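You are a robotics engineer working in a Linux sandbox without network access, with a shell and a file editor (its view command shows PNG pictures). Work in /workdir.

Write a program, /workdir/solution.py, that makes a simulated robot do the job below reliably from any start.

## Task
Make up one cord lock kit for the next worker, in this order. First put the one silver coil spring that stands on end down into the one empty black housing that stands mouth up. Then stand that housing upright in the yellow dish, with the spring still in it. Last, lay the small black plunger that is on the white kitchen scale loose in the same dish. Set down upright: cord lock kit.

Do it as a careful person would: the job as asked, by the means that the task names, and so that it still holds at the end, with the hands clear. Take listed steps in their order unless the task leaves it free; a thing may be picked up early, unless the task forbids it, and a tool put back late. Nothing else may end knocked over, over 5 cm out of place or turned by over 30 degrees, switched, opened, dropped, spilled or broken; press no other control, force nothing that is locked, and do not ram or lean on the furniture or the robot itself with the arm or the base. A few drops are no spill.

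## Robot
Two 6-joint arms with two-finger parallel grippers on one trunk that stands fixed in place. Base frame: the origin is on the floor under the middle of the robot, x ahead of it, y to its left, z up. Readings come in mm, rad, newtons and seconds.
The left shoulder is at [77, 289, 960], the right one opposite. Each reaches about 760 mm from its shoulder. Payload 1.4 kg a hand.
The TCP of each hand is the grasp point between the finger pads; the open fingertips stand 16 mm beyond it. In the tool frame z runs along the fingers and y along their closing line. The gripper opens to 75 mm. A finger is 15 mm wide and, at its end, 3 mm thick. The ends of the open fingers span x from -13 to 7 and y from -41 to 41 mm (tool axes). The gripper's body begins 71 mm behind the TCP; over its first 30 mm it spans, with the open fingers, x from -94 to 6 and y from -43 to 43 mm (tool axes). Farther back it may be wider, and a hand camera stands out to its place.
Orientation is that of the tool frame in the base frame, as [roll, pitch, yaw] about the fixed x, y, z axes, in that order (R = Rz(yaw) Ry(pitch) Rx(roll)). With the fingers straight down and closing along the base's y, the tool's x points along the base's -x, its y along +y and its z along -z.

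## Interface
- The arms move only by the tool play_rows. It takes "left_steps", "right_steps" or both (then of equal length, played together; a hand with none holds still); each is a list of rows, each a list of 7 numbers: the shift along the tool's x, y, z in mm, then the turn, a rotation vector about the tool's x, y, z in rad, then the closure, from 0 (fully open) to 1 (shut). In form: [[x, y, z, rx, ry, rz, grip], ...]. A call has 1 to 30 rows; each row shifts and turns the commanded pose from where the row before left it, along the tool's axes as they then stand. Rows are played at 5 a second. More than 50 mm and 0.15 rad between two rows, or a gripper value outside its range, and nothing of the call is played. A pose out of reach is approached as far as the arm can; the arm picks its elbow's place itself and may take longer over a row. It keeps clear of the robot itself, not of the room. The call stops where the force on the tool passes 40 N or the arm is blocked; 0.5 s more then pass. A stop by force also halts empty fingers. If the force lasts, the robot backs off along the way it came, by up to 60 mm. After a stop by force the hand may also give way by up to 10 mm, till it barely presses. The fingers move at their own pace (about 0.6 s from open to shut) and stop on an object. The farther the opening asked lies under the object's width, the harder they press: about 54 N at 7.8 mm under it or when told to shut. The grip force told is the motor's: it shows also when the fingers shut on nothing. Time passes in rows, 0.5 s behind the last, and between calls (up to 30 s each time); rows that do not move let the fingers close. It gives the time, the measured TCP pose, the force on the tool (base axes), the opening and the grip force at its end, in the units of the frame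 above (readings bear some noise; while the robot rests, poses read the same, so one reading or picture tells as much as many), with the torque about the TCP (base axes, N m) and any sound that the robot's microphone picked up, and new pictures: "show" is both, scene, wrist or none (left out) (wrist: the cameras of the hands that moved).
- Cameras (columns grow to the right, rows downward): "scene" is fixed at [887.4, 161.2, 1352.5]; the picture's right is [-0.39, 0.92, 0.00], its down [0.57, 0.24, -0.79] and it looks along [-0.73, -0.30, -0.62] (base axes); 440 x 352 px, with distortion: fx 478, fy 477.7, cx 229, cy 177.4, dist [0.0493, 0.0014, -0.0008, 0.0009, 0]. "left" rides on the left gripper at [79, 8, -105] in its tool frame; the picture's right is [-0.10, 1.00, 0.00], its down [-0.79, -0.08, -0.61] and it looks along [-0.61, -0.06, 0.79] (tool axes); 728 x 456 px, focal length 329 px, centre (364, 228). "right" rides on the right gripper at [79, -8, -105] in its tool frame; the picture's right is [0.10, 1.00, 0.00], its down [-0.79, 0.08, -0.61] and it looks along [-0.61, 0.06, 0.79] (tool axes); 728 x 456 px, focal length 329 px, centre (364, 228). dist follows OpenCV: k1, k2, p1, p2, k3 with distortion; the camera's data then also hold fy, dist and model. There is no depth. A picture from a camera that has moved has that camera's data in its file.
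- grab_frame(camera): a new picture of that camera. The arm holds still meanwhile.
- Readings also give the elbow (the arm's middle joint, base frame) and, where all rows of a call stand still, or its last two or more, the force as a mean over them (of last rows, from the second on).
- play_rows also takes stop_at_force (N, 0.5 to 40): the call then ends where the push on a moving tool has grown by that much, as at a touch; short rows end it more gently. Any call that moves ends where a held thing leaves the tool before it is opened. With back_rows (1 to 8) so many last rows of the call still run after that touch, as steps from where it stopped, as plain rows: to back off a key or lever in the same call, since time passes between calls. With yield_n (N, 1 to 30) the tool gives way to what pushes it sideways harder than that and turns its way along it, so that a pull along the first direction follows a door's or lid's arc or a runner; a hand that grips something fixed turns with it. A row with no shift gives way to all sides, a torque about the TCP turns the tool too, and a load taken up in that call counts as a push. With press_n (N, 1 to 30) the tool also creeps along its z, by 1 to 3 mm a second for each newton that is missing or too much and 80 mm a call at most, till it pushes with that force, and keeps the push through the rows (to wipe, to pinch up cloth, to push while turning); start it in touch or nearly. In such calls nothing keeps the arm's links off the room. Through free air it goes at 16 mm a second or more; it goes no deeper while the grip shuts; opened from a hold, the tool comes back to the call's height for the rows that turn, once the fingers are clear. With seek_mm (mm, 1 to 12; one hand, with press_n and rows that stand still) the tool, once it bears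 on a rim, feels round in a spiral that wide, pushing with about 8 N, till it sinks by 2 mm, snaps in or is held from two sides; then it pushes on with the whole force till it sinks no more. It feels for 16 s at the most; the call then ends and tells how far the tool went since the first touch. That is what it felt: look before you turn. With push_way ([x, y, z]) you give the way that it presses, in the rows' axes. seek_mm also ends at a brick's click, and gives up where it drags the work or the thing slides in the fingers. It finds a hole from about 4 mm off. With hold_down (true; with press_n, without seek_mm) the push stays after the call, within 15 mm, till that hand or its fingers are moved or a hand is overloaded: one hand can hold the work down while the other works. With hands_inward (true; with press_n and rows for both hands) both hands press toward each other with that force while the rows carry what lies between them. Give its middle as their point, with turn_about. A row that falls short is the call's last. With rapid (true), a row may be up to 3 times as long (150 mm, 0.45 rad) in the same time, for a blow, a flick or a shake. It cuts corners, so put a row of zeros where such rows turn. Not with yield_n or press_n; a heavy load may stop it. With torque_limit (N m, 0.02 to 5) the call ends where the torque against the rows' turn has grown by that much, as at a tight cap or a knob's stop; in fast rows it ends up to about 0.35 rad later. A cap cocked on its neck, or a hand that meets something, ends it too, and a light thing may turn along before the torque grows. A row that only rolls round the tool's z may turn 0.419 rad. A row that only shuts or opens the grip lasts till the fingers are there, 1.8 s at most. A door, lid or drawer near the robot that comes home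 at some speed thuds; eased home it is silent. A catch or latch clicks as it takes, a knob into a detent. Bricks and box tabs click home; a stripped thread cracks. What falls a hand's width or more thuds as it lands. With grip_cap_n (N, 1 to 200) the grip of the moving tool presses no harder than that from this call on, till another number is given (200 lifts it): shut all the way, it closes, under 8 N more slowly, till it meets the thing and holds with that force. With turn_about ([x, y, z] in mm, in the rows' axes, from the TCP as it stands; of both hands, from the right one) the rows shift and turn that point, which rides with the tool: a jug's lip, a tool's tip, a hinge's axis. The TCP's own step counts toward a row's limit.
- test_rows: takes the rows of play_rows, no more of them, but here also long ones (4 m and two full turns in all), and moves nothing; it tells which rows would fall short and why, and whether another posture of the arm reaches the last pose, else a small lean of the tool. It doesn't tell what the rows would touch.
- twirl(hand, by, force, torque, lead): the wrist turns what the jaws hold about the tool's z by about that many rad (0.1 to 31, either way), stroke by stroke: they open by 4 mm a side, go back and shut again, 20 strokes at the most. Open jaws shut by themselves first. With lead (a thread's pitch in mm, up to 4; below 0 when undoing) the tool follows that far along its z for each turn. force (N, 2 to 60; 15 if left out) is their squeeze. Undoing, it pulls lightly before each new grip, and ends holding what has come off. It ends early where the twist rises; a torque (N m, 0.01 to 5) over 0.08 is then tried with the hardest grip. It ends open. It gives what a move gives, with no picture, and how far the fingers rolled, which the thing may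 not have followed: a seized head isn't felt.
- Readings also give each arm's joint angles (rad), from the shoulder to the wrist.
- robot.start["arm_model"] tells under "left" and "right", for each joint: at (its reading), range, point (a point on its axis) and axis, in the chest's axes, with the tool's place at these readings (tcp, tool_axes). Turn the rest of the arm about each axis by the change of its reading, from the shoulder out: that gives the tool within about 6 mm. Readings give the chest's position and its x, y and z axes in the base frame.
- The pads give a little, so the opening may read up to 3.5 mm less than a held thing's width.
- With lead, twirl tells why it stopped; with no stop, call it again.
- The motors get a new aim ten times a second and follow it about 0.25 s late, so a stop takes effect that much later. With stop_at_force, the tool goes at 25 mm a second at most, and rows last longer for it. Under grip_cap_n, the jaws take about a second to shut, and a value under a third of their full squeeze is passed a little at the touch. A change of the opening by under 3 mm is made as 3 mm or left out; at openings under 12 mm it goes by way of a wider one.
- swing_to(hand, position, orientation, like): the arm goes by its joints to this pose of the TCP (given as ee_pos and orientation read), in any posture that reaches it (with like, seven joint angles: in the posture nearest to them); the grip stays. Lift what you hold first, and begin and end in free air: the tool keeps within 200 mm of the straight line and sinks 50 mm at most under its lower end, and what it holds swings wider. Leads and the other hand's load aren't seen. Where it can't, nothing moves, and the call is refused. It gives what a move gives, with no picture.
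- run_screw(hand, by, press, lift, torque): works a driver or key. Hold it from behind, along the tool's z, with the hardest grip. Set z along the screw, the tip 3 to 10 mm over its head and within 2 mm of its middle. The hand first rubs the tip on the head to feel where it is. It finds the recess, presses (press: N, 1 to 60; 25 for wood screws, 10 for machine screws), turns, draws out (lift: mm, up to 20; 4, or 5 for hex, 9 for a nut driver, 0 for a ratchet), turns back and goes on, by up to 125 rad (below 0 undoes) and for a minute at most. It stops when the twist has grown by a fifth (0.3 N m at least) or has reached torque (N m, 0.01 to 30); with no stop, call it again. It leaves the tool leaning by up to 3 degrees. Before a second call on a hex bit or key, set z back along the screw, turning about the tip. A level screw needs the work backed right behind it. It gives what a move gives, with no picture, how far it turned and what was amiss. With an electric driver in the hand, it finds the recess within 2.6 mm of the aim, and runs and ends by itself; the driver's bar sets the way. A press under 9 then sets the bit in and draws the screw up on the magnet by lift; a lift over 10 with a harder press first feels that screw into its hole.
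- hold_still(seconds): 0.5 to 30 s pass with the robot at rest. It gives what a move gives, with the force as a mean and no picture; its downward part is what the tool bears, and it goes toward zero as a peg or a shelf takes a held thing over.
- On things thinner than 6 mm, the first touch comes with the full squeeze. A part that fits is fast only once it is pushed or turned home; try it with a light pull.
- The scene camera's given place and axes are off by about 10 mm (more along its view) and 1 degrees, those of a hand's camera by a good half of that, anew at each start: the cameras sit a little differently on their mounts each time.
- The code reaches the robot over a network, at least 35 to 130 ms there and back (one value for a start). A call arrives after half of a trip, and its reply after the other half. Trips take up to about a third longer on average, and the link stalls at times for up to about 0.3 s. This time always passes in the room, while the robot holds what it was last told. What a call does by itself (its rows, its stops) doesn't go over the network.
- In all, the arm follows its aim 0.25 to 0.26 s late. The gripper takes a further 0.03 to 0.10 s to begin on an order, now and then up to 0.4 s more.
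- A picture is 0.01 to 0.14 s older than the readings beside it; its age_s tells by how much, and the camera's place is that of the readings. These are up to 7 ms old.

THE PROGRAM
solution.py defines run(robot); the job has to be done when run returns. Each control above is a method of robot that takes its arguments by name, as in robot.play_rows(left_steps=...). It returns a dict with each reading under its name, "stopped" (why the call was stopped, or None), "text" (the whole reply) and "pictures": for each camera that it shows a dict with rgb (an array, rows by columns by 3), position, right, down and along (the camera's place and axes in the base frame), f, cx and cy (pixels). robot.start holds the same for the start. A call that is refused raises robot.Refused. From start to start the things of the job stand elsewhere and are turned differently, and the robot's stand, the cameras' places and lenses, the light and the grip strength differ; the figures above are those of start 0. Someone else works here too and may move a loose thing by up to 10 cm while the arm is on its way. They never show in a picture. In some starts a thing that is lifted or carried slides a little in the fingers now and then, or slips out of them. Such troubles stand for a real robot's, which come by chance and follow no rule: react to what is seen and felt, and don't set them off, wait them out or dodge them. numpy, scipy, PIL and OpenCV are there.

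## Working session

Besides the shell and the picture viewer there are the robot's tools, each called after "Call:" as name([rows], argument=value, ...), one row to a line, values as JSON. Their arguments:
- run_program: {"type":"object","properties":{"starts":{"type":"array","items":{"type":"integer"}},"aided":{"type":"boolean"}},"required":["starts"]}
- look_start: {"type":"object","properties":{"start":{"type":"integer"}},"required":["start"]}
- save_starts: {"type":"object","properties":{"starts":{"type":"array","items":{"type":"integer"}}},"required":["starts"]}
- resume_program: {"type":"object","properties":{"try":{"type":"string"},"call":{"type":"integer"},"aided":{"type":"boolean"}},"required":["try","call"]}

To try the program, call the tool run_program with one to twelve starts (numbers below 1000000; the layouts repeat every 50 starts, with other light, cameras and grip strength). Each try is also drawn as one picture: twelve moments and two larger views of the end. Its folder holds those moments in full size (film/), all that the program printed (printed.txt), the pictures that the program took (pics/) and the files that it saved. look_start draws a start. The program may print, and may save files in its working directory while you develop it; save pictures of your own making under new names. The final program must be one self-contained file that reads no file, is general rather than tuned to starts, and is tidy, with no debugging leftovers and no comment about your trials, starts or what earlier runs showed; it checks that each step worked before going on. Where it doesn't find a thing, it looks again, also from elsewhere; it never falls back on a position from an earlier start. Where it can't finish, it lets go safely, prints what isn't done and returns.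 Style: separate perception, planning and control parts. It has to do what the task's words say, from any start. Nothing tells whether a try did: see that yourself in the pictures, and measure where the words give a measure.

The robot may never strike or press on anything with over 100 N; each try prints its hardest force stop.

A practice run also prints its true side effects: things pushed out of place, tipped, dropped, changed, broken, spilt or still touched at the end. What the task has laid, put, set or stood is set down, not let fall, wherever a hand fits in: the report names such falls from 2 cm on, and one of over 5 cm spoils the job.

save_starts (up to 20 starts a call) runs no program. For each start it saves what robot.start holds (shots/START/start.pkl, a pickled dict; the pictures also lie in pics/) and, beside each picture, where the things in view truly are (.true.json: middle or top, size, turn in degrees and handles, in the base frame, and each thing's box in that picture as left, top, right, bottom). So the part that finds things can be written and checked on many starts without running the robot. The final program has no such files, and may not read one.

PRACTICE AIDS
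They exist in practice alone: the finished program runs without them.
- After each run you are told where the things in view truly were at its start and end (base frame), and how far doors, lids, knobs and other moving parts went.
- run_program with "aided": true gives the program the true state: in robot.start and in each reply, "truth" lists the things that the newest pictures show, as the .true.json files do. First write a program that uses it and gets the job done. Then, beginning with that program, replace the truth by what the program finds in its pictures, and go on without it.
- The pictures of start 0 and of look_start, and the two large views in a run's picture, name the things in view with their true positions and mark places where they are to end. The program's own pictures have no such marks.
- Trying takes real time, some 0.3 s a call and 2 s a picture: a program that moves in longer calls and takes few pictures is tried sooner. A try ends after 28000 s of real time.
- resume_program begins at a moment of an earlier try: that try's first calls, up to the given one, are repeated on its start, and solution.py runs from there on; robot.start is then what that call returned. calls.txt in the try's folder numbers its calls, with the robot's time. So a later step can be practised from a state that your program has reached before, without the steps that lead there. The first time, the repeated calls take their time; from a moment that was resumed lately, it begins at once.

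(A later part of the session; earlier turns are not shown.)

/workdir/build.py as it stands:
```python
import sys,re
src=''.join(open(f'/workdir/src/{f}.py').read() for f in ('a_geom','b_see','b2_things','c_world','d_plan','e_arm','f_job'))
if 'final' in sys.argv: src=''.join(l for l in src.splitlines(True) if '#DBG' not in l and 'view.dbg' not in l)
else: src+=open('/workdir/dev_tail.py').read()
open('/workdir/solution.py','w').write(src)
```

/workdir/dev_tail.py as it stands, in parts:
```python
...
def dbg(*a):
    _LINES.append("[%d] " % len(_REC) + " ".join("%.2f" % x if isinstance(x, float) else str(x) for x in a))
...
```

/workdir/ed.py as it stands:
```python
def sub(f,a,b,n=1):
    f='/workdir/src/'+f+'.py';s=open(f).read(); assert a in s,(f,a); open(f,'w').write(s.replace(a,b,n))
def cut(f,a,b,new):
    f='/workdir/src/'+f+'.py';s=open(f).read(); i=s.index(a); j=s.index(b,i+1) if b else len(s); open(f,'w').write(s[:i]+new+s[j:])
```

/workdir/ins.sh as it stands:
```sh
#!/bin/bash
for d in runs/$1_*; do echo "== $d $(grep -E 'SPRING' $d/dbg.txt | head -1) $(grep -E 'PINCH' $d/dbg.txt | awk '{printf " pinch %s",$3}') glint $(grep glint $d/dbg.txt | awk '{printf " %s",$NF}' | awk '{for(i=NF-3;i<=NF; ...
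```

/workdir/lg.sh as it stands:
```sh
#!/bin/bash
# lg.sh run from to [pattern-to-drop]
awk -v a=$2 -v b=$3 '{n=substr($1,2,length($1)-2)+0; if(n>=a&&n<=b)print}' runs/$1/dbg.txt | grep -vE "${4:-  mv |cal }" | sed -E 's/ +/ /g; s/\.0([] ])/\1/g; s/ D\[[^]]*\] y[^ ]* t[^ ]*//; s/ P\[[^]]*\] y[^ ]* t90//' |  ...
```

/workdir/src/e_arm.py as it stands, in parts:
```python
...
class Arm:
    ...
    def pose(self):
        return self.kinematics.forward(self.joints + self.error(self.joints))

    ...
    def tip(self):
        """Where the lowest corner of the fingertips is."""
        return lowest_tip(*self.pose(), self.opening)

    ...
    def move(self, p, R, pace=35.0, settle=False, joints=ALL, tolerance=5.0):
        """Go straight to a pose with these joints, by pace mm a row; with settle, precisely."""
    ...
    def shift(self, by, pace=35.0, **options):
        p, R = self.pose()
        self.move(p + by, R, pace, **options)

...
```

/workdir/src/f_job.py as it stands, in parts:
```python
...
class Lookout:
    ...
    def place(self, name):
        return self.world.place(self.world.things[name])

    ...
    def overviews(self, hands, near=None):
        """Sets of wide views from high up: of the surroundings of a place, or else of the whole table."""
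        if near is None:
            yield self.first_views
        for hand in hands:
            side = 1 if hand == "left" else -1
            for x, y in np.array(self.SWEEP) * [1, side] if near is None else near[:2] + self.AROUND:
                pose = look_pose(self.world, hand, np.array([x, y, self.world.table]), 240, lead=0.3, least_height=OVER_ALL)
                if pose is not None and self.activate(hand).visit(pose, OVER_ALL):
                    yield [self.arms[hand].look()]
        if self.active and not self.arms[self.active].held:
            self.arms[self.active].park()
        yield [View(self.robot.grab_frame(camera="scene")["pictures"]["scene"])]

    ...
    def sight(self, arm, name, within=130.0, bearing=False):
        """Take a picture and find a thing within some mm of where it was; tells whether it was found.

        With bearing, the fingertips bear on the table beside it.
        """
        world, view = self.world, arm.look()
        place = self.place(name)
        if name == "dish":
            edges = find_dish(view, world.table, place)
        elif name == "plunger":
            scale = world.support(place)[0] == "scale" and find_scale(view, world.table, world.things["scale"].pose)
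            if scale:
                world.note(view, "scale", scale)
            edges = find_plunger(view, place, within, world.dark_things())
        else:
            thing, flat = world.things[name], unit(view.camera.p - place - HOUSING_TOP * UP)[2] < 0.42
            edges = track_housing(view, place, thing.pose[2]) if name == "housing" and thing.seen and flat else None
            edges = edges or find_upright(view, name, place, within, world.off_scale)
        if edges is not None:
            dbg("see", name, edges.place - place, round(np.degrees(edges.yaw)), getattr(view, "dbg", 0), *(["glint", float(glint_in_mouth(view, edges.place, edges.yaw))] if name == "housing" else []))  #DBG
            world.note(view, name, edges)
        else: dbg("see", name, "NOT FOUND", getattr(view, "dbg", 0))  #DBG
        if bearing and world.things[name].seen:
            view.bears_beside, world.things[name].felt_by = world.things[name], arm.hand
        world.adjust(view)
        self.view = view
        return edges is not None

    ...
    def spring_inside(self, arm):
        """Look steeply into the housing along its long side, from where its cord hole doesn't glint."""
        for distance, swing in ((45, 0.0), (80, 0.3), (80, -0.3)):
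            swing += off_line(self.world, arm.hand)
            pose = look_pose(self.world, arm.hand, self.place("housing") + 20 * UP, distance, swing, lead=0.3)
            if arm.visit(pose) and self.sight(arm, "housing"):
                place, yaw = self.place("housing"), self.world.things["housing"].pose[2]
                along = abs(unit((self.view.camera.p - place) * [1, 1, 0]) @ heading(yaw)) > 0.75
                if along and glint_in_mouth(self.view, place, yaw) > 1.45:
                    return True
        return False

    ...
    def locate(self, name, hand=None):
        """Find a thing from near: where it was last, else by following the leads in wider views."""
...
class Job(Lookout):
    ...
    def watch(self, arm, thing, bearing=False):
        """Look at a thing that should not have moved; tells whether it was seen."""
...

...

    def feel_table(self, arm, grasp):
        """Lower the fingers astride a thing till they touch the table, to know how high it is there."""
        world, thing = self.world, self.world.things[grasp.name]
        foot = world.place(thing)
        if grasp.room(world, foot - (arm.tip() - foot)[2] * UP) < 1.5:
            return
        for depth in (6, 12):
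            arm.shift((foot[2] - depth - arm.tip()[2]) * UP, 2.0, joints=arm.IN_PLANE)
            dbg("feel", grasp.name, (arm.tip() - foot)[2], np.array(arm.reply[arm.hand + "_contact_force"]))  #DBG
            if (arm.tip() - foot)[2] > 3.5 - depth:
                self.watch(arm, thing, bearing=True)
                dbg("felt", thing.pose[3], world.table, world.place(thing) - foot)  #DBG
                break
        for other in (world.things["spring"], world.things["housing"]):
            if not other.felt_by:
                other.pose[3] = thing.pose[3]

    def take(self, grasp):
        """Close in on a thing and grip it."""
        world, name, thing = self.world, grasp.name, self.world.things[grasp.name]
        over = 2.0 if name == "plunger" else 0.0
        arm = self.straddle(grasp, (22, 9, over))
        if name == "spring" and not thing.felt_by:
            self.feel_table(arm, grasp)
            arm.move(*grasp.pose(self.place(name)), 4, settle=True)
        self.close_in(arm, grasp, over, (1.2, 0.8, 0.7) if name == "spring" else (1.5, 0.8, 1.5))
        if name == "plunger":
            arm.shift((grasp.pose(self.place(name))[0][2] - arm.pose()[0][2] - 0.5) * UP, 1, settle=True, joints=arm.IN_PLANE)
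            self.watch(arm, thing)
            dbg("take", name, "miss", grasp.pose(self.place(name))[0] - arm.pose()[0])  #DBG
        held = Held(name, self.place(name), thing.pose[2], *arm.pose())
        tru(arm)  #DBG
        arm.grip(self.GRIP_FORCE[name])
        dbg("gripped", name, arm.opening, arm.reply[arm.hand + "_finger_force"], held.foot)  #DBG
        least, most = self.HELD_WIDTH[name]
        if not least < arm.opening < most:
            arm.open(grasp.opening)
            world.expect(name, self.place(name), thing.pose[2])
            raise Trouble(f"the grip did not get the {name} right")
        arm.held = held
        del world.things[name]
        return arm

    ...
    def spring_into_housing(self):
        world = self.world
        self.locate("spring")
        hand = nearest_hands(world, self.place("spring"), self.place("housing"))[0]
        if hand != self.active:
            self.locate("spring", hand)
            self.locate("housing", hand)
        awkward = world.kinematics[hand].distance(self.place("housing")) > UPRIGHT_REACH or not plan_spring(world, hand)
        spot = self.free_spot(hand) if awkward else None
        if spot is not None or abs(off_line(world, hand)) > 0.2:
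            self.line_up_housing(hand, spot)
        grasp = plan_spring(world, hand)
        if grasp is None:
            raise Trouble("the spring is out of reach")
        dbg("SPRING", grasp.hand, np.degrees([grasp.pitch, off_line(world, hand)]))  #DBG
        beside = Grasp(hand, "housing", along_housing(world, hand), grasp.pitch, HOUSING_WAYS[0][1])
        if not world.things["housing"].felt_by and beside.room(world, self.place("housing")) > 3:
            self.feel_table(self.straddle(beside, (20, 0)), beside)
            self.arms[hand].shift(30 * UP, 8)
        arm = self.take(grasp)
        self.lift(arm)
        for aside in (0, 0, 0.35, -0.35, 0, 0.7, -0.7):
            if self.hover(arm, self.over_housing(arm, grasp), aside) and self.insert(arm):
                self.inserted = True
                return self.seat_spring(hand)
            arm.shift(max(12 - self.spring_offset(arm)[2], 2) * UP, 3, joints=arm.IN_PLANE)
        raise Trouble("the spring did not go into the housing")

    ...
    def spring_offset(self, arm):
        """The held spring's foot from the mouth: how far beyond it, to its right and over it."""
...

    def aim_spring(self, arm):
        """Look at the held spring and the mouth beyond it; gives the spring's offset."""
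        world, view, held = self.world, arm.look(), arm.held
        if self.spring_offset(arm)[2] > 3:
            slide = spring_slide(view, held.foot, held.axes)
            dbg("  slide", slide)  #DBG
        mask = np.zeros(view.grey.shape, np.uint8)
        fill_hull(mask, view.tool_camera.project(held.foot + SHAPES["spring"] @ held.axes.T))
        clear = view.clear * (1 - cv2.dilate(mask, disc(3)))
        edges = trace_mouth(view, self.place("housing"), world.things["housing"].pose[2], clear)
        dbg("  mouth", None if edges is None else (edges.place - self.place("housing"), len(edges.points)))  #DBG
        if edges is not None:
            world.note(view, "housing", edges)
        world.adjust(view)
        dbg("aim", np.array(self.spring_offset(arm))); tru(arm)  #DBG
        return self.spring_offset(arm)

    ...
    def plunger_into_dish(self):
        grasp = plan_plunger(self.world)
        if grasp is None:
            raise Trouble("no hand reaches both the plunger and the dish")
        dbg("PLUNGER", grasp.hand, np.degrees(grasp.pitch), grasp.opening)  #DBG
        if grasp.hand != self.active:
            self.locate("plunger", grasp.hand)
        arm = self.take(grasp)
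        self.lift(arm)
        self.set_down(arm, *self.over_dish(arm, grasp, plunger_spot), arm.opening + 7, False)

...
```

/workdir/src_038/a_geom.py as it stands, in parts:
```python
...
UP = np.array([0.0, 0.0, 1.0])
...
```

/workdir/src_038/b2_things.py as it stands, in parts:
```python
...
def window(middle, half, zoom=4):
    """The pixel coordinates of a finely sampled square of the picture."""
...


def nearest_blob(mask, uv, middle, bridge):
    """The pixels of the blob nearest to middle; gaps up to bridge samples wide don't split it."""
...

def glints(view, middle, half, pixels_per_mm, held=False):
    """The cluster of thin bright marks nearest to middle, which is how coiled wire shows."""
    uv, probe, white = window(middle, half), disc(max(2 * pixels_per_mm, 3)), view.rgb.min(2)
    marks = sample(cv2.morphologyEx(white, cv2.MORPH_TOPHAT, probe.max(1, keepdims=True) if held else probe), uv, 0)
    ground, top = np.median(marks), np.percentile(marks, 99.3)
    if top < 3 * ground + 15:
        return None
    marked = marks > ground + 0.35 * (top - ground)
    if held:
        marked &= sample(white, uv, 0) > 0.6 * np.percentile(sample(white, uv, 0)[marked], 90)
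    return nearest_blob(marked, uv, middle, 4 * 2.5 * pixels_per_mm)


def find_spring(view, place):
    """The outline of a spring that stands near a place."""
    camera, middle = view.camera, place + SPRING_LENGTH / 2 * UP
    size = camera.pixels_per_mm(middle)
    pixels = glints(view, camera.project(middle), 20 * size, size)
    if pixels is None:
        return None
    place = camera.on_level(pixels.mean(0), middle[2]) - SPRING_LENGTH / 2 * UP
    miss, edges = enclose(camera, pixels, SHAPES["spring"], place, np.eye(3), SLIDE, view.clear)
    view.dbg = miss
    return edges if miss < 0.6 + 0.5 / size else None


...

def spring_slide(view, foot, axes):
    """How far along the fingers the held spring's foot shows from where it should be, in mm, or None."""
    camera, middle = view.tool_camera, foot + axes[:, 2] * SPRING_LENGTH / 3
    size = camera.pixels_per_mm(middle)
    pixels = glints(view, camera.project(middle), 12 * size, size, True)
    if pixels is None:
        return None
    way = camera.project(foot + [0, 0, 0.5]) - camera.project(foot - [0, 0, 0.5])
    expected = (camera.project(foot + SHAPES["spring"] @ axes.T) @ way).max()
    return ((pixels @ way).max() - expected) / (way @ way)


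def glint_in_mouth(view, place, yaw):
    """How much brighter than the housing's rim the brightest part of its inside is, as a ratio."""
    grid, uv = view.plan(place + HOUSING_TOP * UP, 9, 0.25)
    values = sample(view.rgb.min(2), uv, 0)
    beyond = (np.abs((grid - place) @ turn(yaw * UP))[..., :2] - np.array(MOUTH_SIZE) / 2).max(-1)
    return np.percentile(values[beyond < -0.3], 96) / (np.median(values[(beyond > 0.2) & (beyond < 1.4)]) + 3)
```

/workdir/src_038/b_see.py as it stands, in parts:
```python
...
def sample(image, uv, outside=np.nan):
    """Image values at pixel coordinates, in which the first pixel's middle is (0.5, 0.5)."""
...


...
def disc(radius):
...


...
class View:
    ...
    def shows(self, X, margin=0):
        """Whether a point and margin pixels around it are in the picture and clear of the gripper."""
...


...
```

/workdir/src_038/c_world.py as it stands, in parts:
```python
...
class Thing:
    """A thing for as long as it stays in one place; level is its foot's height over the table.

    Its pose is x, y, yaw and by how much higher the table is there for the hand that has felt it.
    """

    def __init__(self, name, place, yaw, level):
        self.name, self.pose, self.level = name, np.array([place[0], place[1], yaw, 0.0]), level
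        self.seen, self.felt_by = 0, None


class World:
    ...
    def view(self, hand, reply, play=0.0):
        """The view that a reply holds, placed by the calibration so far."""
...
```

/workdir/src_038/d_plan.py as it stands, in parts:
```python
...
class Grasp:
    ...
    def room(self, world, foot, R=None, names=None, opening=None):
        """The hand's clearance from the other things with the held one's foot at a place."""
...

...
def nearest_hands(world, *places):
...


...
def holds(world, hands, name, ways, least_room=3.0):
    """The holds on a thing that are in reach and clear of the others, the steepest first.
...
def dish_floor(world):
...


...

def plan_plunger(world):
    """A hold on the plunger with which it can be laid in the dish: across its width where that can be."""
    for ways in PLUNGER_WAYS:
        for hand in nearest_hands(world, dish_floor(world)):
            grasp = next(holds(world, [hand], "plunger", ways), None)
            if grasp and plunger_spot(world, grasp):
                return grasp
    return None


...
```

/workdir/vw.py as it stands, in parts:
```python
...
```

```bash
cd /workdir && cat > p2.py <<'EOF'
from ed import *
cut('b2_things', 'def spring_slide(', 'def glint_in_mouth(', '')
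cut('b2_things', 'def glints(', 'def find_spring(', '''def glints(view, middle, half, pixels_per_mm):
    """The cluster of thin bright marks nearest to middle, which is how coiled wire shows."""
    uv = window(middle, half)
    marks = sample(cv2.morphologyEx(view.rgb.min(2), cv2.MORPH_TOPHAT, disc(max(2 * pixels_per_mm, 3))), uv, 0)
    ground, top = np.median(marks), np.percentile(marks, 99.3)
    if top < 3 * ground + 15:
        return None
    return nearest_blob(marks > ground + 0.35 * (top - ground), uv, middle, 10 * pixels_per_mm)


''')
sub('f_job', '''        if self.spring_offset(arm)[2] > 3:
            slide = spring_slide(view, held.foot, held.axes)
            dbg("  slide", slide)  #DBG
''', '')
cut('f_job', '    def feel_table(', '    def take(', '''    def feel_ground(self, arm, grasp):
        """Lower the fingers astride a thing till they touch what it rests on, to know how high that is."""
        world, thing = self.world, self.world.things[grasp.name]
        foot = world.place(thing)
        if grasp.room(world, foot - (arm.tip() - foot)[2] * UP) < 1.5:
            return
        for depth in (6, 12):
            arm.shift((foot[2] - depth - arm.tip()[2]) * UP, 2.0, joints=arm.IN_PLANE)
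            dbg("feel", grasp.name, (arm.tip() - foot)[2], np.array(arm.reply[arm.hand + "_contact_force"]))  #DBG
            if (arm.tip() - foot)[2] > 3.5 - depth:
                self.watch(arm, thing, bearing=True)
                dbg("felt", thing.pose[3], world.table, world.place(thing) - foot)  #DBG
                break
        for other in world.things.values():
            if {thing.name, other.name} == {"spring", "housing"} and not other.felt_by:
                other.pose[3] = thing.pose[3]

''')
sub('f_job', '''        if name == "spring" and not thing.felt_by:
            self.feel_table(arm, grasp)
            arm.move(*grasp.pose(self.place(name)), 4, settle=True)
''', '''        if name != "housing" and not thing.felt_by:
            self.feel_ground(arm, grasp)
            arm.move(*grasp.pose(self.place(name) + over * UP), 4, settle=True)
''')
sub('f_job', 'self.feel_table(self.straddle', 'self.feel_ground(self.straddle')
sub('f_job', '''            self.locate("plunger", grasp.hand)
        arm = self.take(grasp)
''', '''            self.locate("plunger", grasp.hand)
            grasp = plan_plunger(self.world, [grasp.hand]) or grasp
        arm = self.take(grasp)
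''')
sub('f_job', 'grasp = plan_plunger(self.world)\n', 'grasp = plan_plunger(self.world, nearest_hands(self.world, self.place("dish")))\n')
sub('d_plan', 'def plan_plunger(world):', 'def plan_plunger(world, hands):')
sub('d_plan', '        for hand in nearest_hands(world, dish_floor(world)):\n            grasp = next(holds(world, [hand], "plunger"', '        for hand in hands:\n            grasp = next(holds(world, [hand], "plunger"')
sub('c_world', 'Its pose is x, y, yaw and by how much higher the table is there for the hand that has felt it.', 'Its pose is x, y, yaw and by how much higher its ground is for the hand that has felt it.')
sub('f_job', 'With bearing, the fingertips bear on the table beside it.', 'With bearing, the fingertips bear on the ground beside it.')
EOF
python p2.py && python build.py && python -c "import solution"; for d in runs/029_* runs/030_* runs/034_* runs/036_* runs/039_*; do echo "$d $(awk '/PINCH/{p=1;printf " ||"} /HOUSING|TURN|PULL/{if(p)exit} /glint/{printf " %s",$NF}' $d/dbg.txt | cut -c1-220)"; done
```

```text
runs/029_start116  0.64 1.30 0.70 0.47 0.61 1.19 1.01 0.90 0.85 1.05 0.94 0.40 0.53 0.55 0.34 0.27 0.16 0.40 2.64 2.66 2.17 2.27 2.09 || 2.99 1.80 2.47
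runs/029_start120  1.09 1.52 0.60 0.41 0.33 0.18 0.17 0.56 0.77 0.53 0.43 0.36 0.24 0.49 1.87 1.84 2.80 2.76 2.34 || 1.88 3.10 1.62
runs/029_start121  0.96 0.88 0.96 0.60 0.57 0.56 0.54 0.66 0.65 0.60 0.61 0.51 0.26 0.58 2.31 3.19 2.92 2.28 2.08 || 1.80 1.57 1.98
runs/029_start124  0.77 0.54 0.97 0.50 0.63 0.54 0.38 0.52 0.73 0.61 0.50 0.47 0.37 0.42 0.41 1.02 2.40 2.18 2.18 2.06 1.98 2.14 || 1.39 2.26 2.30
runs/029_start126  0.63 0.51 0.54 0.47 0.47 0.47 0.36 0.21 0.18 0.55 0.83 0.47 0.51 0.26 0.32 0.45 3.09 3.30 2.25 1.15 1.51 1.34 || 3.02 1.83 3.12
runs/029_start128  1.49 0.96 1.79 0.96 0.52 0.67 0.91 1.06 1.00 0.31 0.29 0.32 0.34 0.55 0.76 0.54 0.49 0.35 0.44 0.33 5.28 5.05 4.17 4.48 4.27 3.69 || 4.59 3.59 3.37
runs/029_start129  0.77 1.01 0.81 0.51 0.50 0.51 0.52 0.53 0.63 0.48 0.45 0.41 0.36 0.43 2.63 2.90 2.92 3.29 2.13 1.44 1.48 1.83 || 3.09 1.48 2.34
runs/029_start130  1.44 1.87 0.60 0.54 0.50 0.47 0.41 0.65 0.91 0.67 0.54 0.48 0.37 0.54 2.63 2.88 2.93 2.75 || 2.57 2.82 2.74
runs/030_start100  0.87 0.98 0.53 0.49 0.39 0.35 0.24 0.52 0.63 0.57 0.48 0.41 0.44 3.19 4.40 5.37 3.93 3.97 || 2.48 2.53 2.62
runs/030_start102  0.74 0.42 0.87 0.31 0.24 0.33 0.18 0.52 0.81 0.60 0.47 0.37 0.37 0.35 4.91 4.93 5.07 6.28 || 5.01 3.51 5.43
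runs/030_start103  0.51 0.68 0.90 0.52 0.57 0.52 0.30 0.56 0.69 0.59 0.49 0.34 0.18 0.42 0.46 3.02 3.63 1.22 3.60 3.41 4.69 || 2.20 2.09 2.31
runs/030_start104  0.80 1.22 0.93 0.36 0.30 0.28 0.42 0.34 0.54 0.41 0.54 0.42 0.31 0.24 0.44 1.93 3.26 3.77 3.05 3.48 3.22 || 1.95 2.55 1.74
runs/030_start131  1.52 1.44 1.79 0.57 0.65 0.70 0.77 0.81 0.93 0.81 0.64 0.67 0.62 0.57 0.28 0.30 0.59 0.93 1.43 1.52 0.92 0.98 || 1.73 1.51 1.97
runs/030_start132  0.70 0.55 0.99 0.52 0.54 0.52 0.49 0.70 0.79 0.63 0.60 0.51 0.36 0.60 1.80 4.46 2.36 1.66 4.49 || 3.19 1.11 2.51
runs/030_start133 
runs/030_start134  0.51 0.39 1.00 0.52 0.31 0.37 0.34 0.44 0.48 0.77 0.50 0.39 0.37 0.41 0.32 0.66
runs/034_start105  0.39 0.84 0.33 0.87 0.64 0.42 0.87 0.94 0.80 0.45 0.51 0.58 0.36 0.88 0.21 0.41 1.76 2.12 2.31 1.86 2.48 1.96 || 2.47 2.58 2.65
runs/034_start106  0.44 0.38 0.61 0.89 0.97 0.38 0.28 0.20 0.20 0.17 0.48 0.53 0.41 0.39 0.36 0.24 0.38 0.63 0.40 0.62 1.77 0.98 0.99 || 1.54 2.46 1.75
runs/034_start107  0.55 0.70 0.89 0.55 0.57 0.42 0.40 0.60 0.68 0.70 0.49 0.56 0.24 0.50 0.52 2.75 2.50 2.85 1.52 2.14 1.59 2.54 1.87 || 3.17 1.58 2.62
runs/034_start109  0.99 1.12 0.87 0.53 0.46 0.44 0.44 0.65 0.80 0.61 0.57 0.35 0.30 0.57 0.58 2.63 3.48 3.19 || 2.63 1.36 2.70
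runs/034_start110  0.51 1.03 0.48 0.84 0.76 0.44 0.44 0.50 0.56 0.75 0.47 0.42 0.25 0.45 1.60 2.28 2.13 1.48 2.37 1.88 1.58 || 1.89 1.52 2.17
runs/034_start111  0.83 0.83 0.69 0.45 0.40 0.41 0.46 0.71 1.07 0.66 0.55 0.50 0.50 0.57 0.56 0.55 0.55 0.59 0.57 0.57 0.66 1.00 0.57 3.70 3.49 2.98 3.89 || 3.43 2.37 3.23
runs/034_start133  1.09 0.47 1.55 0.56 0.68 0.77 0.69 0.65 0.41 0.64 0.56 0.40 0.34 0.28 0.30 3.46 1.49 0.88 0.80 1.63 1.08 || 2.81 1.90 3.06
runs/034_start134  0.52 0.32 1.01 0.46 0.31 0.41 0.29 0.36 0.50 0.76 0.50 0.40 0.35 0.29 1.96 3.17 3.27 || 2.18 2.03 2.30
runs/036_start111  0.84 0.89 0.66 0.44 0.42 0.42 0.39 0.41 0.73 0.97 0.65 0.58 0.46 0.51 0.62 3.39 3.15 3.63 4.33 || 3.20 2.66 3.30
runs/036_start112  0.84 0.88 0.87 0.57 0.54 0.55 0.55 0.52 0.63 0.73 0.60 0.57 0.53 0.29 0.53 0.53 0.52 0.53 0.53 0.53 0.52 0.54 0.63 0.54 0.51 2.70 4.35 2.51 4.27 3.90 || 2.79 1.62 2.51
runs/036_start113  0.53 0.54 0.50 0.37 0.28 0.15 0.40 2.89 3.34 3.21 2.68 2.52 || 2.94 2.51 2.51
runs/036_start115  0.65 0.48 0.81 0.39 0.44 0.55 0.64 0.70 0.36 0.38 0.83 0.35 0.28 0.29 0.31 1.20 3.42 3.91 3.70 4.72 3.61 || 1.86 3.71 2.48
runs/036_start117  0.75 0.66 1.08 0.36 0.50 0.57 1.05 0.56 0.51 0.70 0.55 0.43 0.32 0.26 0.30 2.04 2.69 1.92 1.83 2.51 1.98 || 1.52 2.71 1.56
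runs/036_start118  0.81 0.47 0.99 0.47 0.38 0.38 0.40 0.37 0.62 0.41 0.53 0.50 0.38 0.24 0.51 1.38 1.45 2.21 2.85 || 1.34 4.28 1.37 1.81
runs/036_start123  0.88 0.97 0.82 1.40 0.49 0.87 0.42 0.37 0.35 0.37 0.59 0.69 0.61 0.52 0.51 0.42 0.51 0.52 2.64 3.28 3.30 3.34 3.21 3.27 3.41 3.11 || 2.20 4.00 2.70
runs/036_start125  0.98 1.18 0.55 0.51 0.42 0.21 0.21 0.59 0.58 0.73 0.58 0.55 0.35 0.31 0.48 0.46 0.49 0.56 0.50 0.49 2.17 5.45 5.61 1.97 || 2.20 1.49 1.95
runs/039_start101  0.53 0.41 1.08 0.36 0.50 0.36 0.49 0.47 0.38 0.50 0.40 0.29 0.24 0.41 1.49 2.95 3.11 2.34 || 1.50 2.53 1.85
runs/039_start108  0.70 0.64 1.25 0.64 0.50 0.52 0.52 0.69 0.88 0.64 0.68 0.39 0.32 0.62 0.60 1.95 2.93 3.18 1.53 1.71 1.50 1.65 || 1.82 1.68 2.48
runs/039_start114  0.67 0.48 1.30 0.45 0.48 0.26 0.27 0.52 0.64 0.61 0.49 0.29 0.22 0.49 1.73 2.12 1.83 1.77 1.46 1.79 1.73 || 2.54 2.12 3.00
runs/039_start119  0.43 0.27 1.34 0.36 0.22 0.14 0.09 0.08 0.46 0.68 0.64 0.46 0.44 0.38 0.40 3.22 5.22 2.50 2.29 4.65 1.45 1.37 || 3.58 2.01 2.03
runs/039_start122  0.76 0.72 0.61 0.46 0.39 0.36 0.32 0.27 0.51 0.69 0.68 0.56 0.36 0.26 0.46 0.50 0.46 0.48 1.44 1.96 2.04 1.79 1.76 1.96 || 2.31 2.60 1.72
runs/039_start127  0.76 1.46 0.52 1.11 0.55 0.46 0.49 0.45 0.45 0.59 0.65 0.59 0.46 0.40 0.29 0.48 2.32 2.72 1.86 1.80 1.85 2.27 1.70 || 2.22 3.03 2.00
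runs/039_start212  0.79 0.81 0.78 0.51 0.45 0.46 0.43 0.46 0.49 0.73 0.54 0.45 0.29 0.21 0.45 2.53 2.96 2.21 5.15 || 3.96 2.65 2.74
runs/039_start225  1.04 1.24 0.49 0.52 0.41 0.19 0.28 0.59 0.80 0.57 0.50 0.41 0.20 0.45 1.03 3.85 2.43 3.08 3.01 2.55 2.32 || 1.60 1.72 1.13 0.92 2.12
```

```bash
cd /workdir && cat > p3.py <<'EOF'
from ed import *
sub('f_job', 'for distance, swing in ((45, 0.0), (80, 0.3), (80, -0.3)):', 'for distance, swing in ((45, 0.0), (80, 0.3), (80, -0.3), (35, 0.2), (35, -0.2), (110, 0.0)):')
EOF
python p3.py && python build.py && python -c "import solution"
```

```text
(no output)
```

Call:
run_program(starts=[227,209,214,216,217,210,222,228])

```text
start 227: the program ran to its end; ended at 551 s after 253 calls; force stops 0; side effects: none; picture: runs/040_start227/film.png
truly, at the start (base frame, mm): coil spring middle [441.0, -146.0, 758.0], turned 164.0 degrees; housing pocket top [471.0, -29.0, 752.0], turned -103.0 degrees; cord lock housing with spring middle [471.0, -29.0, 762.0], turned -103.0 degrees; yellow dish top [689.0, -172.0, 757.0], turned 172.0 degrees; cord lock plunger middle [590.0, 70.0, 771.0], turned 90.0 degrees; kitchen scale middle [624.0, 100.0, 759.0], turned 90.0 degrees; yellow parts dish middle [689.0, -172.0, 769.0], turned 172.0 degrees; kitchen scale tare button middle [710.0, 155.0, 769.0], slid to -0.0 (shut 0.0, open 2.0)
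truly, at the end (base frame, mm): housing pocket top [683.0, -190.0, 759.0], turned -169.0 degrees; cord lock housing with spring middle [683.0, -190.0, 769.0], turned -169.0 degrees; yellow dish top [689.0, -172.0, 757.0], turned 172.0 degrees; cord lock plunger middle [682.0, -158.0, 760.0], turned 21.0 degrees
truly, parts that move: kitchen scale tare button slides from 0 (shut) to 2 (open) mm: -0 at the start, -0 to -0 on the way, -0 at the end; cord lock button slides from 0 (shut) to 4 (open) mm: -0 at the start, -0 to -0 on the way, -0 at the end

start 209: the program ran to its end; ended at 639 s after 287 calls; force stops 0; side effects: none; picture: runs/040_start209/film.png
truly, at the start (base frame, mm): coil spring middle [385.0, -95.0, 758.0], turned -89.0 degrees; housing pocket top [455.0, -111.0, 752.0], turned 145.0 degrees; cord lock housing with spring middle [455.0, -111.0, 762.0], turned 145.0 degrees; yellow dish top [725.0, -35.0, 757.0], turned 9.0 degrees; cord lock plunger middle [537.0, 120.0, 771.0], turned 90.0 degrees; kitchen scale middle [571.0, 150.0, 759.0], turned 90.0 degrees; kitchen scale tare button middle [657.0, 205.0, 769.0], slid to -0.0 (shut 0.0, open 2.0)
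truly, at the end (base frame, mm): housing pocket top [688.0, -69.0, 759.0], turned -159.0 degrees; cord lock housing with spring middle [688.0, -69.0, 769.0], turned -159.0 degrees; yellow dish top [692.0, -51.0, 757.0], turned 8.0 degrees; cord lock plunger middle [677.0, -44.0, 760.0], turned 110.0 degrees; kitchen scale middle [571.0, 150.0, 759.0], turned 90.0 degrees
truly, parts that move: kitchen scale tare button slides from 0 (shut) to 2 (open) mm: -0 at the start, -0 to -0 on the way, -0 at the end

start 214: the program ran to its end; ended at 654 s after 325 calls; force stops 0; side effects: none; picture: runs/040_start214/film.png
truly, at the start (base frame, mm): coil spring middle [458.0, -169.0, 758.0], turned -61.0 degrees; housing pocket top [446.0, -63.0, 752.0], turned 61.0 degrees; cord lock housing with spring middle [446.0, -63.0, 762.0], turned 61.0 degrees; yellow dish top [718.0, -25.0, 757.0], turned -168.0 degrees; cord lock plunger middle [561.0, 120.0, 771.0], turned 90.0 degrees; kitchen scale middle [595.0, 150.0, 759.0], turned 90.0 degrees; kitchen scale tare button middle [681.0, 205.0, 769.0], slid to -0.0 (shut 0.0, open 2.0)
truly, at the end (base frame, mm): coil spring middle [449.0, -61.0, 761.0], turned -60.0 degrees; housing pocket top [449.0, -60.0, 752.0], turned 31.0 degrees; cord lock housing with spring middle [449.0, -60.0, 762.0], turned 31.0 degrees; yellow dish top [681.0, -43.0, 757.0], turned -170.0 degrees; cord lock plunger middle [561.0, 120.0, 771.0], turned 90.0 degrees
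truly, parts that move: kitchen scale tare button slides from 0 (shut) to 2 (open) mm: -0 at the start, -0 to -0 on the way, -0 at the end
188 the housing is no longer where it was
207 the housing is no longer where it was
226 the housing is no longer where it was
245 the housing is no longer where it was
264 the housing is no longer where it was
283 the housing is no longer where it was
302 the housing is no longer where it was
321 the housing is no longer where it was
Not done: the housing is no longer where it was

start 216: the program ran to its end; ended at 572 s after 272 calls; force stops 0; side effects: none; picture: runs/040_start216/film.png
truly, at the start (base frame, mm): coil spring middle [426.0, -119.0, 758.0], turned -59.0 degrees; housing pocket top [559.0, -20.0, 752.0], turned 90.0 degrees; cord lock housing with spring middle [559.0, -20.0, 762.0], turned 90.0 degrees; yellow dish top [702.0, -33.0, 757.0], turned -79.0 degrees; cord lock plunger middle [545.0, 120.0, 771.0], turned 90.0 degrees; kitchen scale middle [579.0, 150.0, 759.0], turned 90.0 degrees; kitchen scale tare button middle [665.0, 205.0, 769.0], slid to -0.0 (shut 0.0, open 2.0); yellow parts dish middle [702.0, -33.0, 769.0], turned -79.0 degrees
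truly, at the end (base frame, mm): housing pocket top [661.0, -66.0, 759.0], turned 22.0 degrees; cord lock housing with spring middle [661.0, -66.0, 769.0], turned 22.0 degrees; yellow dish top [665.0, -46.0, 757.0], turned -75.0 degrees; cord lock plunger middle [655.0, -32.0, 760.0], turned -4.0 degrees; cord lock housing middle [615.0, 527.0, 756.0], turned 79.0 degrees; cord lock housing middle [640.0, 490.0, 756.0], turned 119.0 degrees; kitchen scale middle [579.0, 150.0, 759.0], turned 90.0 degrees; cord lock housing middle [665.0, 480.0, 756.0], turned 46.0 degrees
truly, parts that move: kitchen scale tare button slides from 0 (shut) to 2 (open) mm: -0 at the start, -0 to -0 on the way, -0 at the end

start 217: the program ran to its end; ended at 564 s after 266 calls; force stops 0; side effects: none; picture: runs/040_start217/film.png
truly, at the start (base frame, mm): coil spring middle [429.0, -93.0, 758.0], turned -10.0 degrees; housing pocket top [431.0, -64.0, 752.0], turned 102.0 degrees; cord lock housing with spring middle [431.0, -64.0, 762.0], turned 102.0 degrees; yellow dish top [727.0, 67.0, 757.0], turned 101.0 degrees; cord lock plunger middle [458.0, 170.0, 771.0], turned 90.0 degrees; kitchen scale middle [492.0, 200.0, 759.0], turned 90.0 degrees; kitchen scale tare button middle [578.0, 255.0, 769.0], slid to -0.0 (shut 0.0, open 2.0); hand brush middle [792.0, -90.0, 789.0], turned 180.0 degrees
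truly, at the end (base frame, mm): housing pocket top [676.0, 70.0, 759.0], turned -15.0 degrees; cord lock housing with spring middle [676.0, 70.0, 769.0], turned -15.0 degrees; yellow dish top [693.0, 77.0, 757.0], turned 98.0 degrees; cord lock plunger middle [681.0, 101.0, 760.0], turned 67.0 degrees; kitchen scale middle [492.0, 200.0, 759.0], turned 90.0 degrees; kitchen scale tare button middle [578.0, 255.0, 769.0], slid to -0.0 (shut 0.0, open 2.0); bottle cap middle [692.0, 350.0, 940.0], turned 90.0 degrees; green drinking bottle middle [692.0, 350.0, 849.0], turned 90.0 degrees
truly, parts that move: kitchen scale tare button slides from 0 (shut) to 2 (open) mm: -0 at the start, -0 to -0 on the way, -0 at the end

start 210: the program ran to its end; ended at 548 s after 257 calls; force stops 0; side effects: none; picture: runs/040_start210/film.png
truly, at the start (base frame, mm): coil spring middle [309.0, -165.0, 758.0], turned -37.0 degrees; housing pocket top [360.0, 88.0, 752.0], turned 114.0 degrees; cord lock housing with spring middle [360.0, 88.0, 762.0], turned 114.0 degrees; yellow dish top [501.0, -73.0, 757.0], turned -99.0 degrees; cord lock plunger middle [396.0, 170.0, 771.0], turned 90.0 degrees; kitchen scale middle [430.0, 200.0, 759.0], turned 90.0 degrees; kitchen scale tare button middle [516.0, 255.0, 769.0], slid to -0.0 (shut 0.0, open 2.0); bottle cap middle [630.0, 350.0, 940.0], turned 90.0 degrees; yellow parts dish middle [501.0, -73.0, 769.0], turned -99.0 degrees; green drinking bottle middle [630.0, 350.0, 849.0], turned 90.0 degrees; hand brush middle [730.0, -90.0, 789.0], turned 180.0 degrees
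truly, at the end (base frame, mm): housing pocket top [502.0, -90.0, 759.0], turned 27.0 degrees; cord lock housing with spring middle [502.0, -90.0, 769.0], turned 27.0 degrees; yellow dish top [501.0, -73.0, 757.0], turned -99.0 degrees; cord lock plunger middle [484.0, -62.0, 760.0], turned 98.0 degrees; kitchen scale middle [430.0, 200.0, 759.0], turned 90.0 degrees; kitchen scale tare button middle [516.0, 255.0, 769.0], slid to -0.0 (shut 0.0, open 2.0); green drinking bottle middle [630.0, 350.0, 849.0], turned 90.0 degrees; yellow parts dish middle [501.0, -73.0, 769.0], turned -99.0 degrees
truly, parts that move: kitchen scale tare button slides from 0 (shut) to 2 (open) mm: -0 at the start, -0 to -0 on the way, -0 at the end

start 222: the program ran to its end; ended at 523 s after 246 calls; force stops 0; side effects: none; picture: runs/040_start222/film.png
truly, at the start (base frame, mm): coil spring middle [511.0, -130.0, 758.0], turned 90.0 degrees; housing pocket top [425.0, -85.0, 752.0], turned 152.0 degrees; cord lock housing with spring middle [425.0, -85.0, 762.0], turned 152.0 degrees; yellow dish top [669.0, -76.0, 757.0], turned -22.0 degrees; cord lock plunger middle [547.0, 70.0, 771.0], turned 90.0 degrees; kitchen scale middle [581.0, 100.0, 759.0], turned 90.0 degrees; kitchen scale tare button middle [667.0, 155.0, 769.0], slid to -0.0 (shut 0.0, open 2.0); yellow parts dish middle [669.0, -76.0, 769.0], turned -22.0 degrees
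truly, at the end (base frame, mm): housing pocket top [665.0, -94.0, 759.0], turned -160.0 degrees; cord lock housing with spring middle [665.0, -94.0, 769.0], turned -160.0 degrees; yellow dish top [669.0, -76.0, 757.0], turned -22.0 degrees; cord lock plunger middle [655.0, -67.0, 760.0], turned 110.0 degrees; cord lock housing middle [615.0, 477.0, 756.0], turned 79.0 degrees; cord lock plunger middle [630.0, 459.0, 753.0], turned 169.0 degrees; cord lock plunger middle [624.0, 501.0, 759.0], turned -11.0 degrees; cord lock plunger middle [624.0, 501.0, 753.0], turned -74.0 degrees; cord lock housing middle [640.0, 440.0, 756.0], turned 119.0 degrees; cord lock plunger middle [639.0, 489.0, 759.0], turned -151.0 degrees; cord lock plunger middle [643.0, 471.0, 753.0], turned 29.0 degrees; cord lock plunger middle [639.0, 489.0, 753.0], turned 72.0 degrees
truly, parts that move: kitchen scale tare button slides from 0 (shut) to 2 (open) mm: -0 at the start, -0 to -0 on the way, -0 at the end

start 228: the program ran to its end; ended at 553 s after 257 calls; force stops 0; side effects: none; picture: runs/040_start228/film.png
truly, at the start (base frame, mm): coil spring middle [283.0, -112.0, 758.0], turned -82.0 degrees; housing pocket top [397.0, 101.0, 752.0], turned -114.0 degrees; cord lock housing with spring middle [397.0, 101.0, 762.0], turned -114.0 degrees; yellow dish top [454.0, -76.0, 757.0], turned 23.0 degrees; cord lock plunger middle [366.0, 184.0, 771.0], turned 90.0 degrees; yellow parts dish middle [454.0, -76.0, 769.0], turned 23.0 degrees; kitchen scale middle [400.0, 214.0, 759.0], turned 90.0 degrees; kitchen scale tare button middle [486.0, 269.0, 769.0], slid to -0.0 (shut 0.0, open 2.0); hand brush middle [700.0, -76.0, 789.0], turned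 180.0 degrees; bottle cap middle [600.0, 364.0, 940.0], turned 90.0 degrees; green drinking bottle middle [600.0, 364.0, 849.0], turned 90.0 degrees
truly, at the end (base frame, mm): housing pocket top [437.0, -79.0, 759.0], turned -45.0 degrees; cord lock housing with spring middle [437.0, -79.0, 769.0], turned -45.0 degrees; yellow dish top [454.0, -76.0, 757.0], turned 23.0 degrees; cord lock plunger middle [468.0, -79.0, 760.0], turned 102.0 degrees; kitchen scale middle [400.0, 214.0, 759.0], turned 90.0 degrees; kitchen scale tare button middle [486.0, 269.0, 769.0], slid to -0.0 (shut 0.0, open 2.0); green drinking bottle middle [600.0, 364.0, 849.0], turned 90.0 degrees; yellow parts dish middle [454.0, -76.0, 769.0], turned 23.0 degrees
truly, parts that move: kitchen scale tare button slides from 0 (shut) to 2 (open) mm: -0 at the start, -0 to -0 on the way, -0 at the end
```

```bash
cd /workdir; ./ins.sh 040; ./lg.sh 040_start214 150 210 | cut -c1-200;  for d in runs/040_*; do echo "$d $(grep -E 'PLUNGER|gripped plunger|take plunger|feel plunger' $d/dbg.txt | awk '/PLUNGER/{printf " | %s %s %s",$3,$4,$5} /feel/{printf " feel %s",$4} /take plunger/{m=$0; n++} /gripped/{sub(/.*miss/,"",m); printf " n=%d miss%s -> %s",n,m,$4; n=0}') $(grep felt $d/dbg.txt | tail -1)"; done
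```

```text
== runs/040_start209 [59] SPRING right [ 0.0 -0.2]  pinch 0.00 glint  2.40 0.69 1.36 0.78
[99] aim [ 0.5 -0.2 7.4] :: 4.50F:2.4/0.7
[110] aim [0.0 0.0 7.1] :: 4.50F:3.3/1.0
[121] aim [-1.2 0.5 5.9] :: 4.50F:-0.5/3.7
== runs/040_start210 [93] SPRING right [0.0 0.2]  pinch 0.00 glint  1.57 2.99 2.70 1.51
[131] aim [ 1.0 -0.2 5.7] :: 4.50F:0.1/3.0 5.80T:-0.9/5.3 5.80T:0.9/4.4 5.80T:-1.6/6.8 5.80T:-0.4/5.5
== runs/040_start214 [59] SPRING right [ 0.0 -0.1]  pinch 0.00 glint  3.10 2.13 1.81 0.36
[95] aim [-1.4 0.0 4.0] :: 4.50F:2.7/1.3
[110] aim [0.7 0.1 7.1] :: 4.50F:1.1/2.9 5.80F:2.3/7.0
[123] aim [1.1 0.4 8.0] :: 4.50F:0.8/2.6 5.80F:0.1/5.0
== runs/040_start216 [69] SPRING right [0.0 0.3]  pinch 0.00 glint  0.80 0.84 0.88 0.94
[111] aim [-0.7 -0.1 5.1] :: 4.50F:-0.8/4.5 5.80T:-1.3/6.7 5.80T:1.0/4.1 5.80T:-0.1/4.8
== runs/040_start217 [58] SPRING right [0.0 0.4]  pinch 0.00 glint  2.23 0.62 0.62 2.07
[108] aim [ 0.3 -0.2 6.9] :: 4.50F:0.3/2.8 5.80F:-0.5/3.8
== runs/040_start222 [69] SPRING right [0.0 0.7]  pinch 0.00 glint  1.87 1.48 1.50 2.53
[105] aim [ 0.2 -0.2 4.5] :: 4.50F:-0.3/2.6 5.80F:-1.3/4.7 5.80T:-1.6/6.7 5.80T:1.4/5.3 5.80T:0.1/6.4
== runs/040_start227 [66] SPRING right [0.0 0.4]  pinch 0.00 glint  3.34 4.39 3.38 2.68
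[104] aim [-0.3 -0.0 4.6] :: 4.50F:0.5/1.1
[115] aim [-1.0 0.0 5.4] :: 4.50F:-0.6/4.0 5.80T:-0.9/6.7 5.80T:0.9/5.3 5.80T:-0.7/6.5
== runs/040_start228 [64] SPRING left [0.0 0.5]  pinch 0.00 glint  2.71 2.45 2.23 4.92
[116] aim [-0.4 0.2 6.7] :: 4.50F:-1.2/4.0 5.80T:-0.1/5.1
[150] see housing [-0.4 2.9 0] 30 0.62 glint 1.93
[152] see housing [ 2 -2.3 0] 30 0.79 glint 2.15
[154] see dish [ -4.9 -13.2 1.9] 0 0
[156] see dish [-2.5 -0.7 -0.4] 0 0
[156] PULL right [-37.9 -15.7 0]
[158] see dish [-2.3 3.1 0.8] 0 0
[160] see dish [-0.3 -1.1 0.8] 0 0
[164] 8.00
[171] see dish [ 0.8 -3.9 1] 0 0
[173] see dish [-1.4 -0.6 0.6] 0 0
[173] left 0.29
[175] see housing [-0.4 0.1 0] 30 0.74 glint 2.22
[177] see housing [1.5 1.3 0] 30 0.66 glint 1.96
[179] see dish [-1.1 -1.4 -0] 0 0
[181] see dish [-1.1 0.4 1.3] 0 0
[181] HOUSING right [45 -1.5]
[183] see housing [-0.7 0.1 0] 32 0.71 glint 2.11
[185] see housing [1.5 1.7 0] 30 0.70 glint 1.79
[188] see housing [15.9 9.9 -0] 31 0.76 glint 0.41
[188] TROUBLE the housing is no longer where it was
[192] see housing [-18.2 -14 0] 30 0.66 glint 2.40
[194] see housing [-0.2 2.5 0] 32 0.67 glint 2.00
[196] see housing [-0.6 -1.5 0] 30 0.71 glint 2.58
[198] see dish [-1.6 -0.7 0.1] 0 0
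[200] see dish [-0.2 -0.1 1.4] 0 0
[200] HOUSING right [45 -1.3]
[202] see housing [-1.7 -0.6 0] 32 0.73 glint 2.27
[204] see housing [1.4 1.3 0] 32 0.69 glint 1.75
[207] see housing [16.3 9 -0] 30 0.78 glint 0.42
[207] TROUBLE the housing is no longer where it was
runs/040_start209  | right 48.00 23.00 feel 0.50 n=3 miss [-1.9 -0.7 -4.4] -> 8.90 [263] felt 0.15 748.44 [ 0.0 -0.2  0.1]
runs/040_start210  | right 39.00 23.00 feel 0.53 n=2 miss [ 1.0  0.3 -1.1] -> 9.00 [234] felt 0.15 749.21 [ 0.1 -0.2  0.4]
runs/040_start214  [82] felt -1.40 747.47 [-0.3  0.3  0.5]
runs/040_start216  | right 45.00 23.00 feel 0.45 n=2 miss [-0.5  0.1 -1.5] -> 16.80 [250] felt 0.03 750.11 [-0.3 -0.0  0.4]
runs/040_start217  | left 0.00 23.00 feel -0.70 n=3 miss [ 0.4  0.0 -0.6] -> 9.50 [242] felt -0.31 754.19 [-0.2  0.1 -0.5]
runs/040_start222  | right 39.00 23.00 feel 0.41 n=2 miss [-1.0 -1.5 -3.2] -> 8.60 [224] felt 0.47 751.04 [-0.5  0.1  0.7]
runs/040_start227  | right 45.00 31.00 feel 0.22 n=4 miss [-0.7 -0.8 -1.2] -> 16.60 [227] felt -0.11 746.76 [-0.1  0.1  0.2]
runs/040_start228  | right 42.00 23.00 feel 0.57 n=5 miss [ 0.1 -1.2 -0.6] -> 8.90 [224] felt 0.28 747.66 [-0.1  0.4  0.2]
```

```bash
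cd /workdir && cat replay.py | head -80; python vw.py runs/040_start214 185 187 188 207 w=130 k=3 n=2 y=150
```

```text
import pickle,sys,cv2,numpy as np,subprocess
def load(run):
    S,R=pickle.load(open(run+'/rec.pkl','rb'))
    return S,R
def unpack(c):
    c=dict(c);c['pictures']={k:dict(p,rgb=cv2.imdecode(p['rgb'],1)) for k,p in c['pictures'].items()};return c
class End(BaseException): pass
class Fake:
    Refused=ValueError
    def __init__(s,run,stop=None): s.start,s.R=load(run);s.i=0;s.stop=stop
    def __getattr__(s,name):
        def call(**kw):
            if s.i>=len(s.R) or s.R[s.i][0]!=name or (s.stop and s.i>=s.stop): raise End()
            s.i+=1;return unpack(s.R[s.i-1][2])
        return call
def replay(run,stop=None,src='/workdir/solution.py'):
    """returns (globals, job) after playing the recorded replies"""
    G={};exec(compile(open(src).read(),'solution.py','exec'),G)
    jobs=[];J=G['Job'];init=J.__init__
    def ini(s,*a): jobs.append(s);init(s,*a)
    J.__init__=ini
    try: G['_main'](G['_Rec'](Fake(run,stop)))
    except End: pass
    return G,jobs[0]
def views(run):
    """(call number, hand, merged reply) of each picture"""
    S,R=load(run);last=S
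    for i,(n,kw,c) in enumerate(R):
        if n=='grab_frame': yield i+1,kw['camera'],{**last,**unpack(c)}
        else: last=c
```

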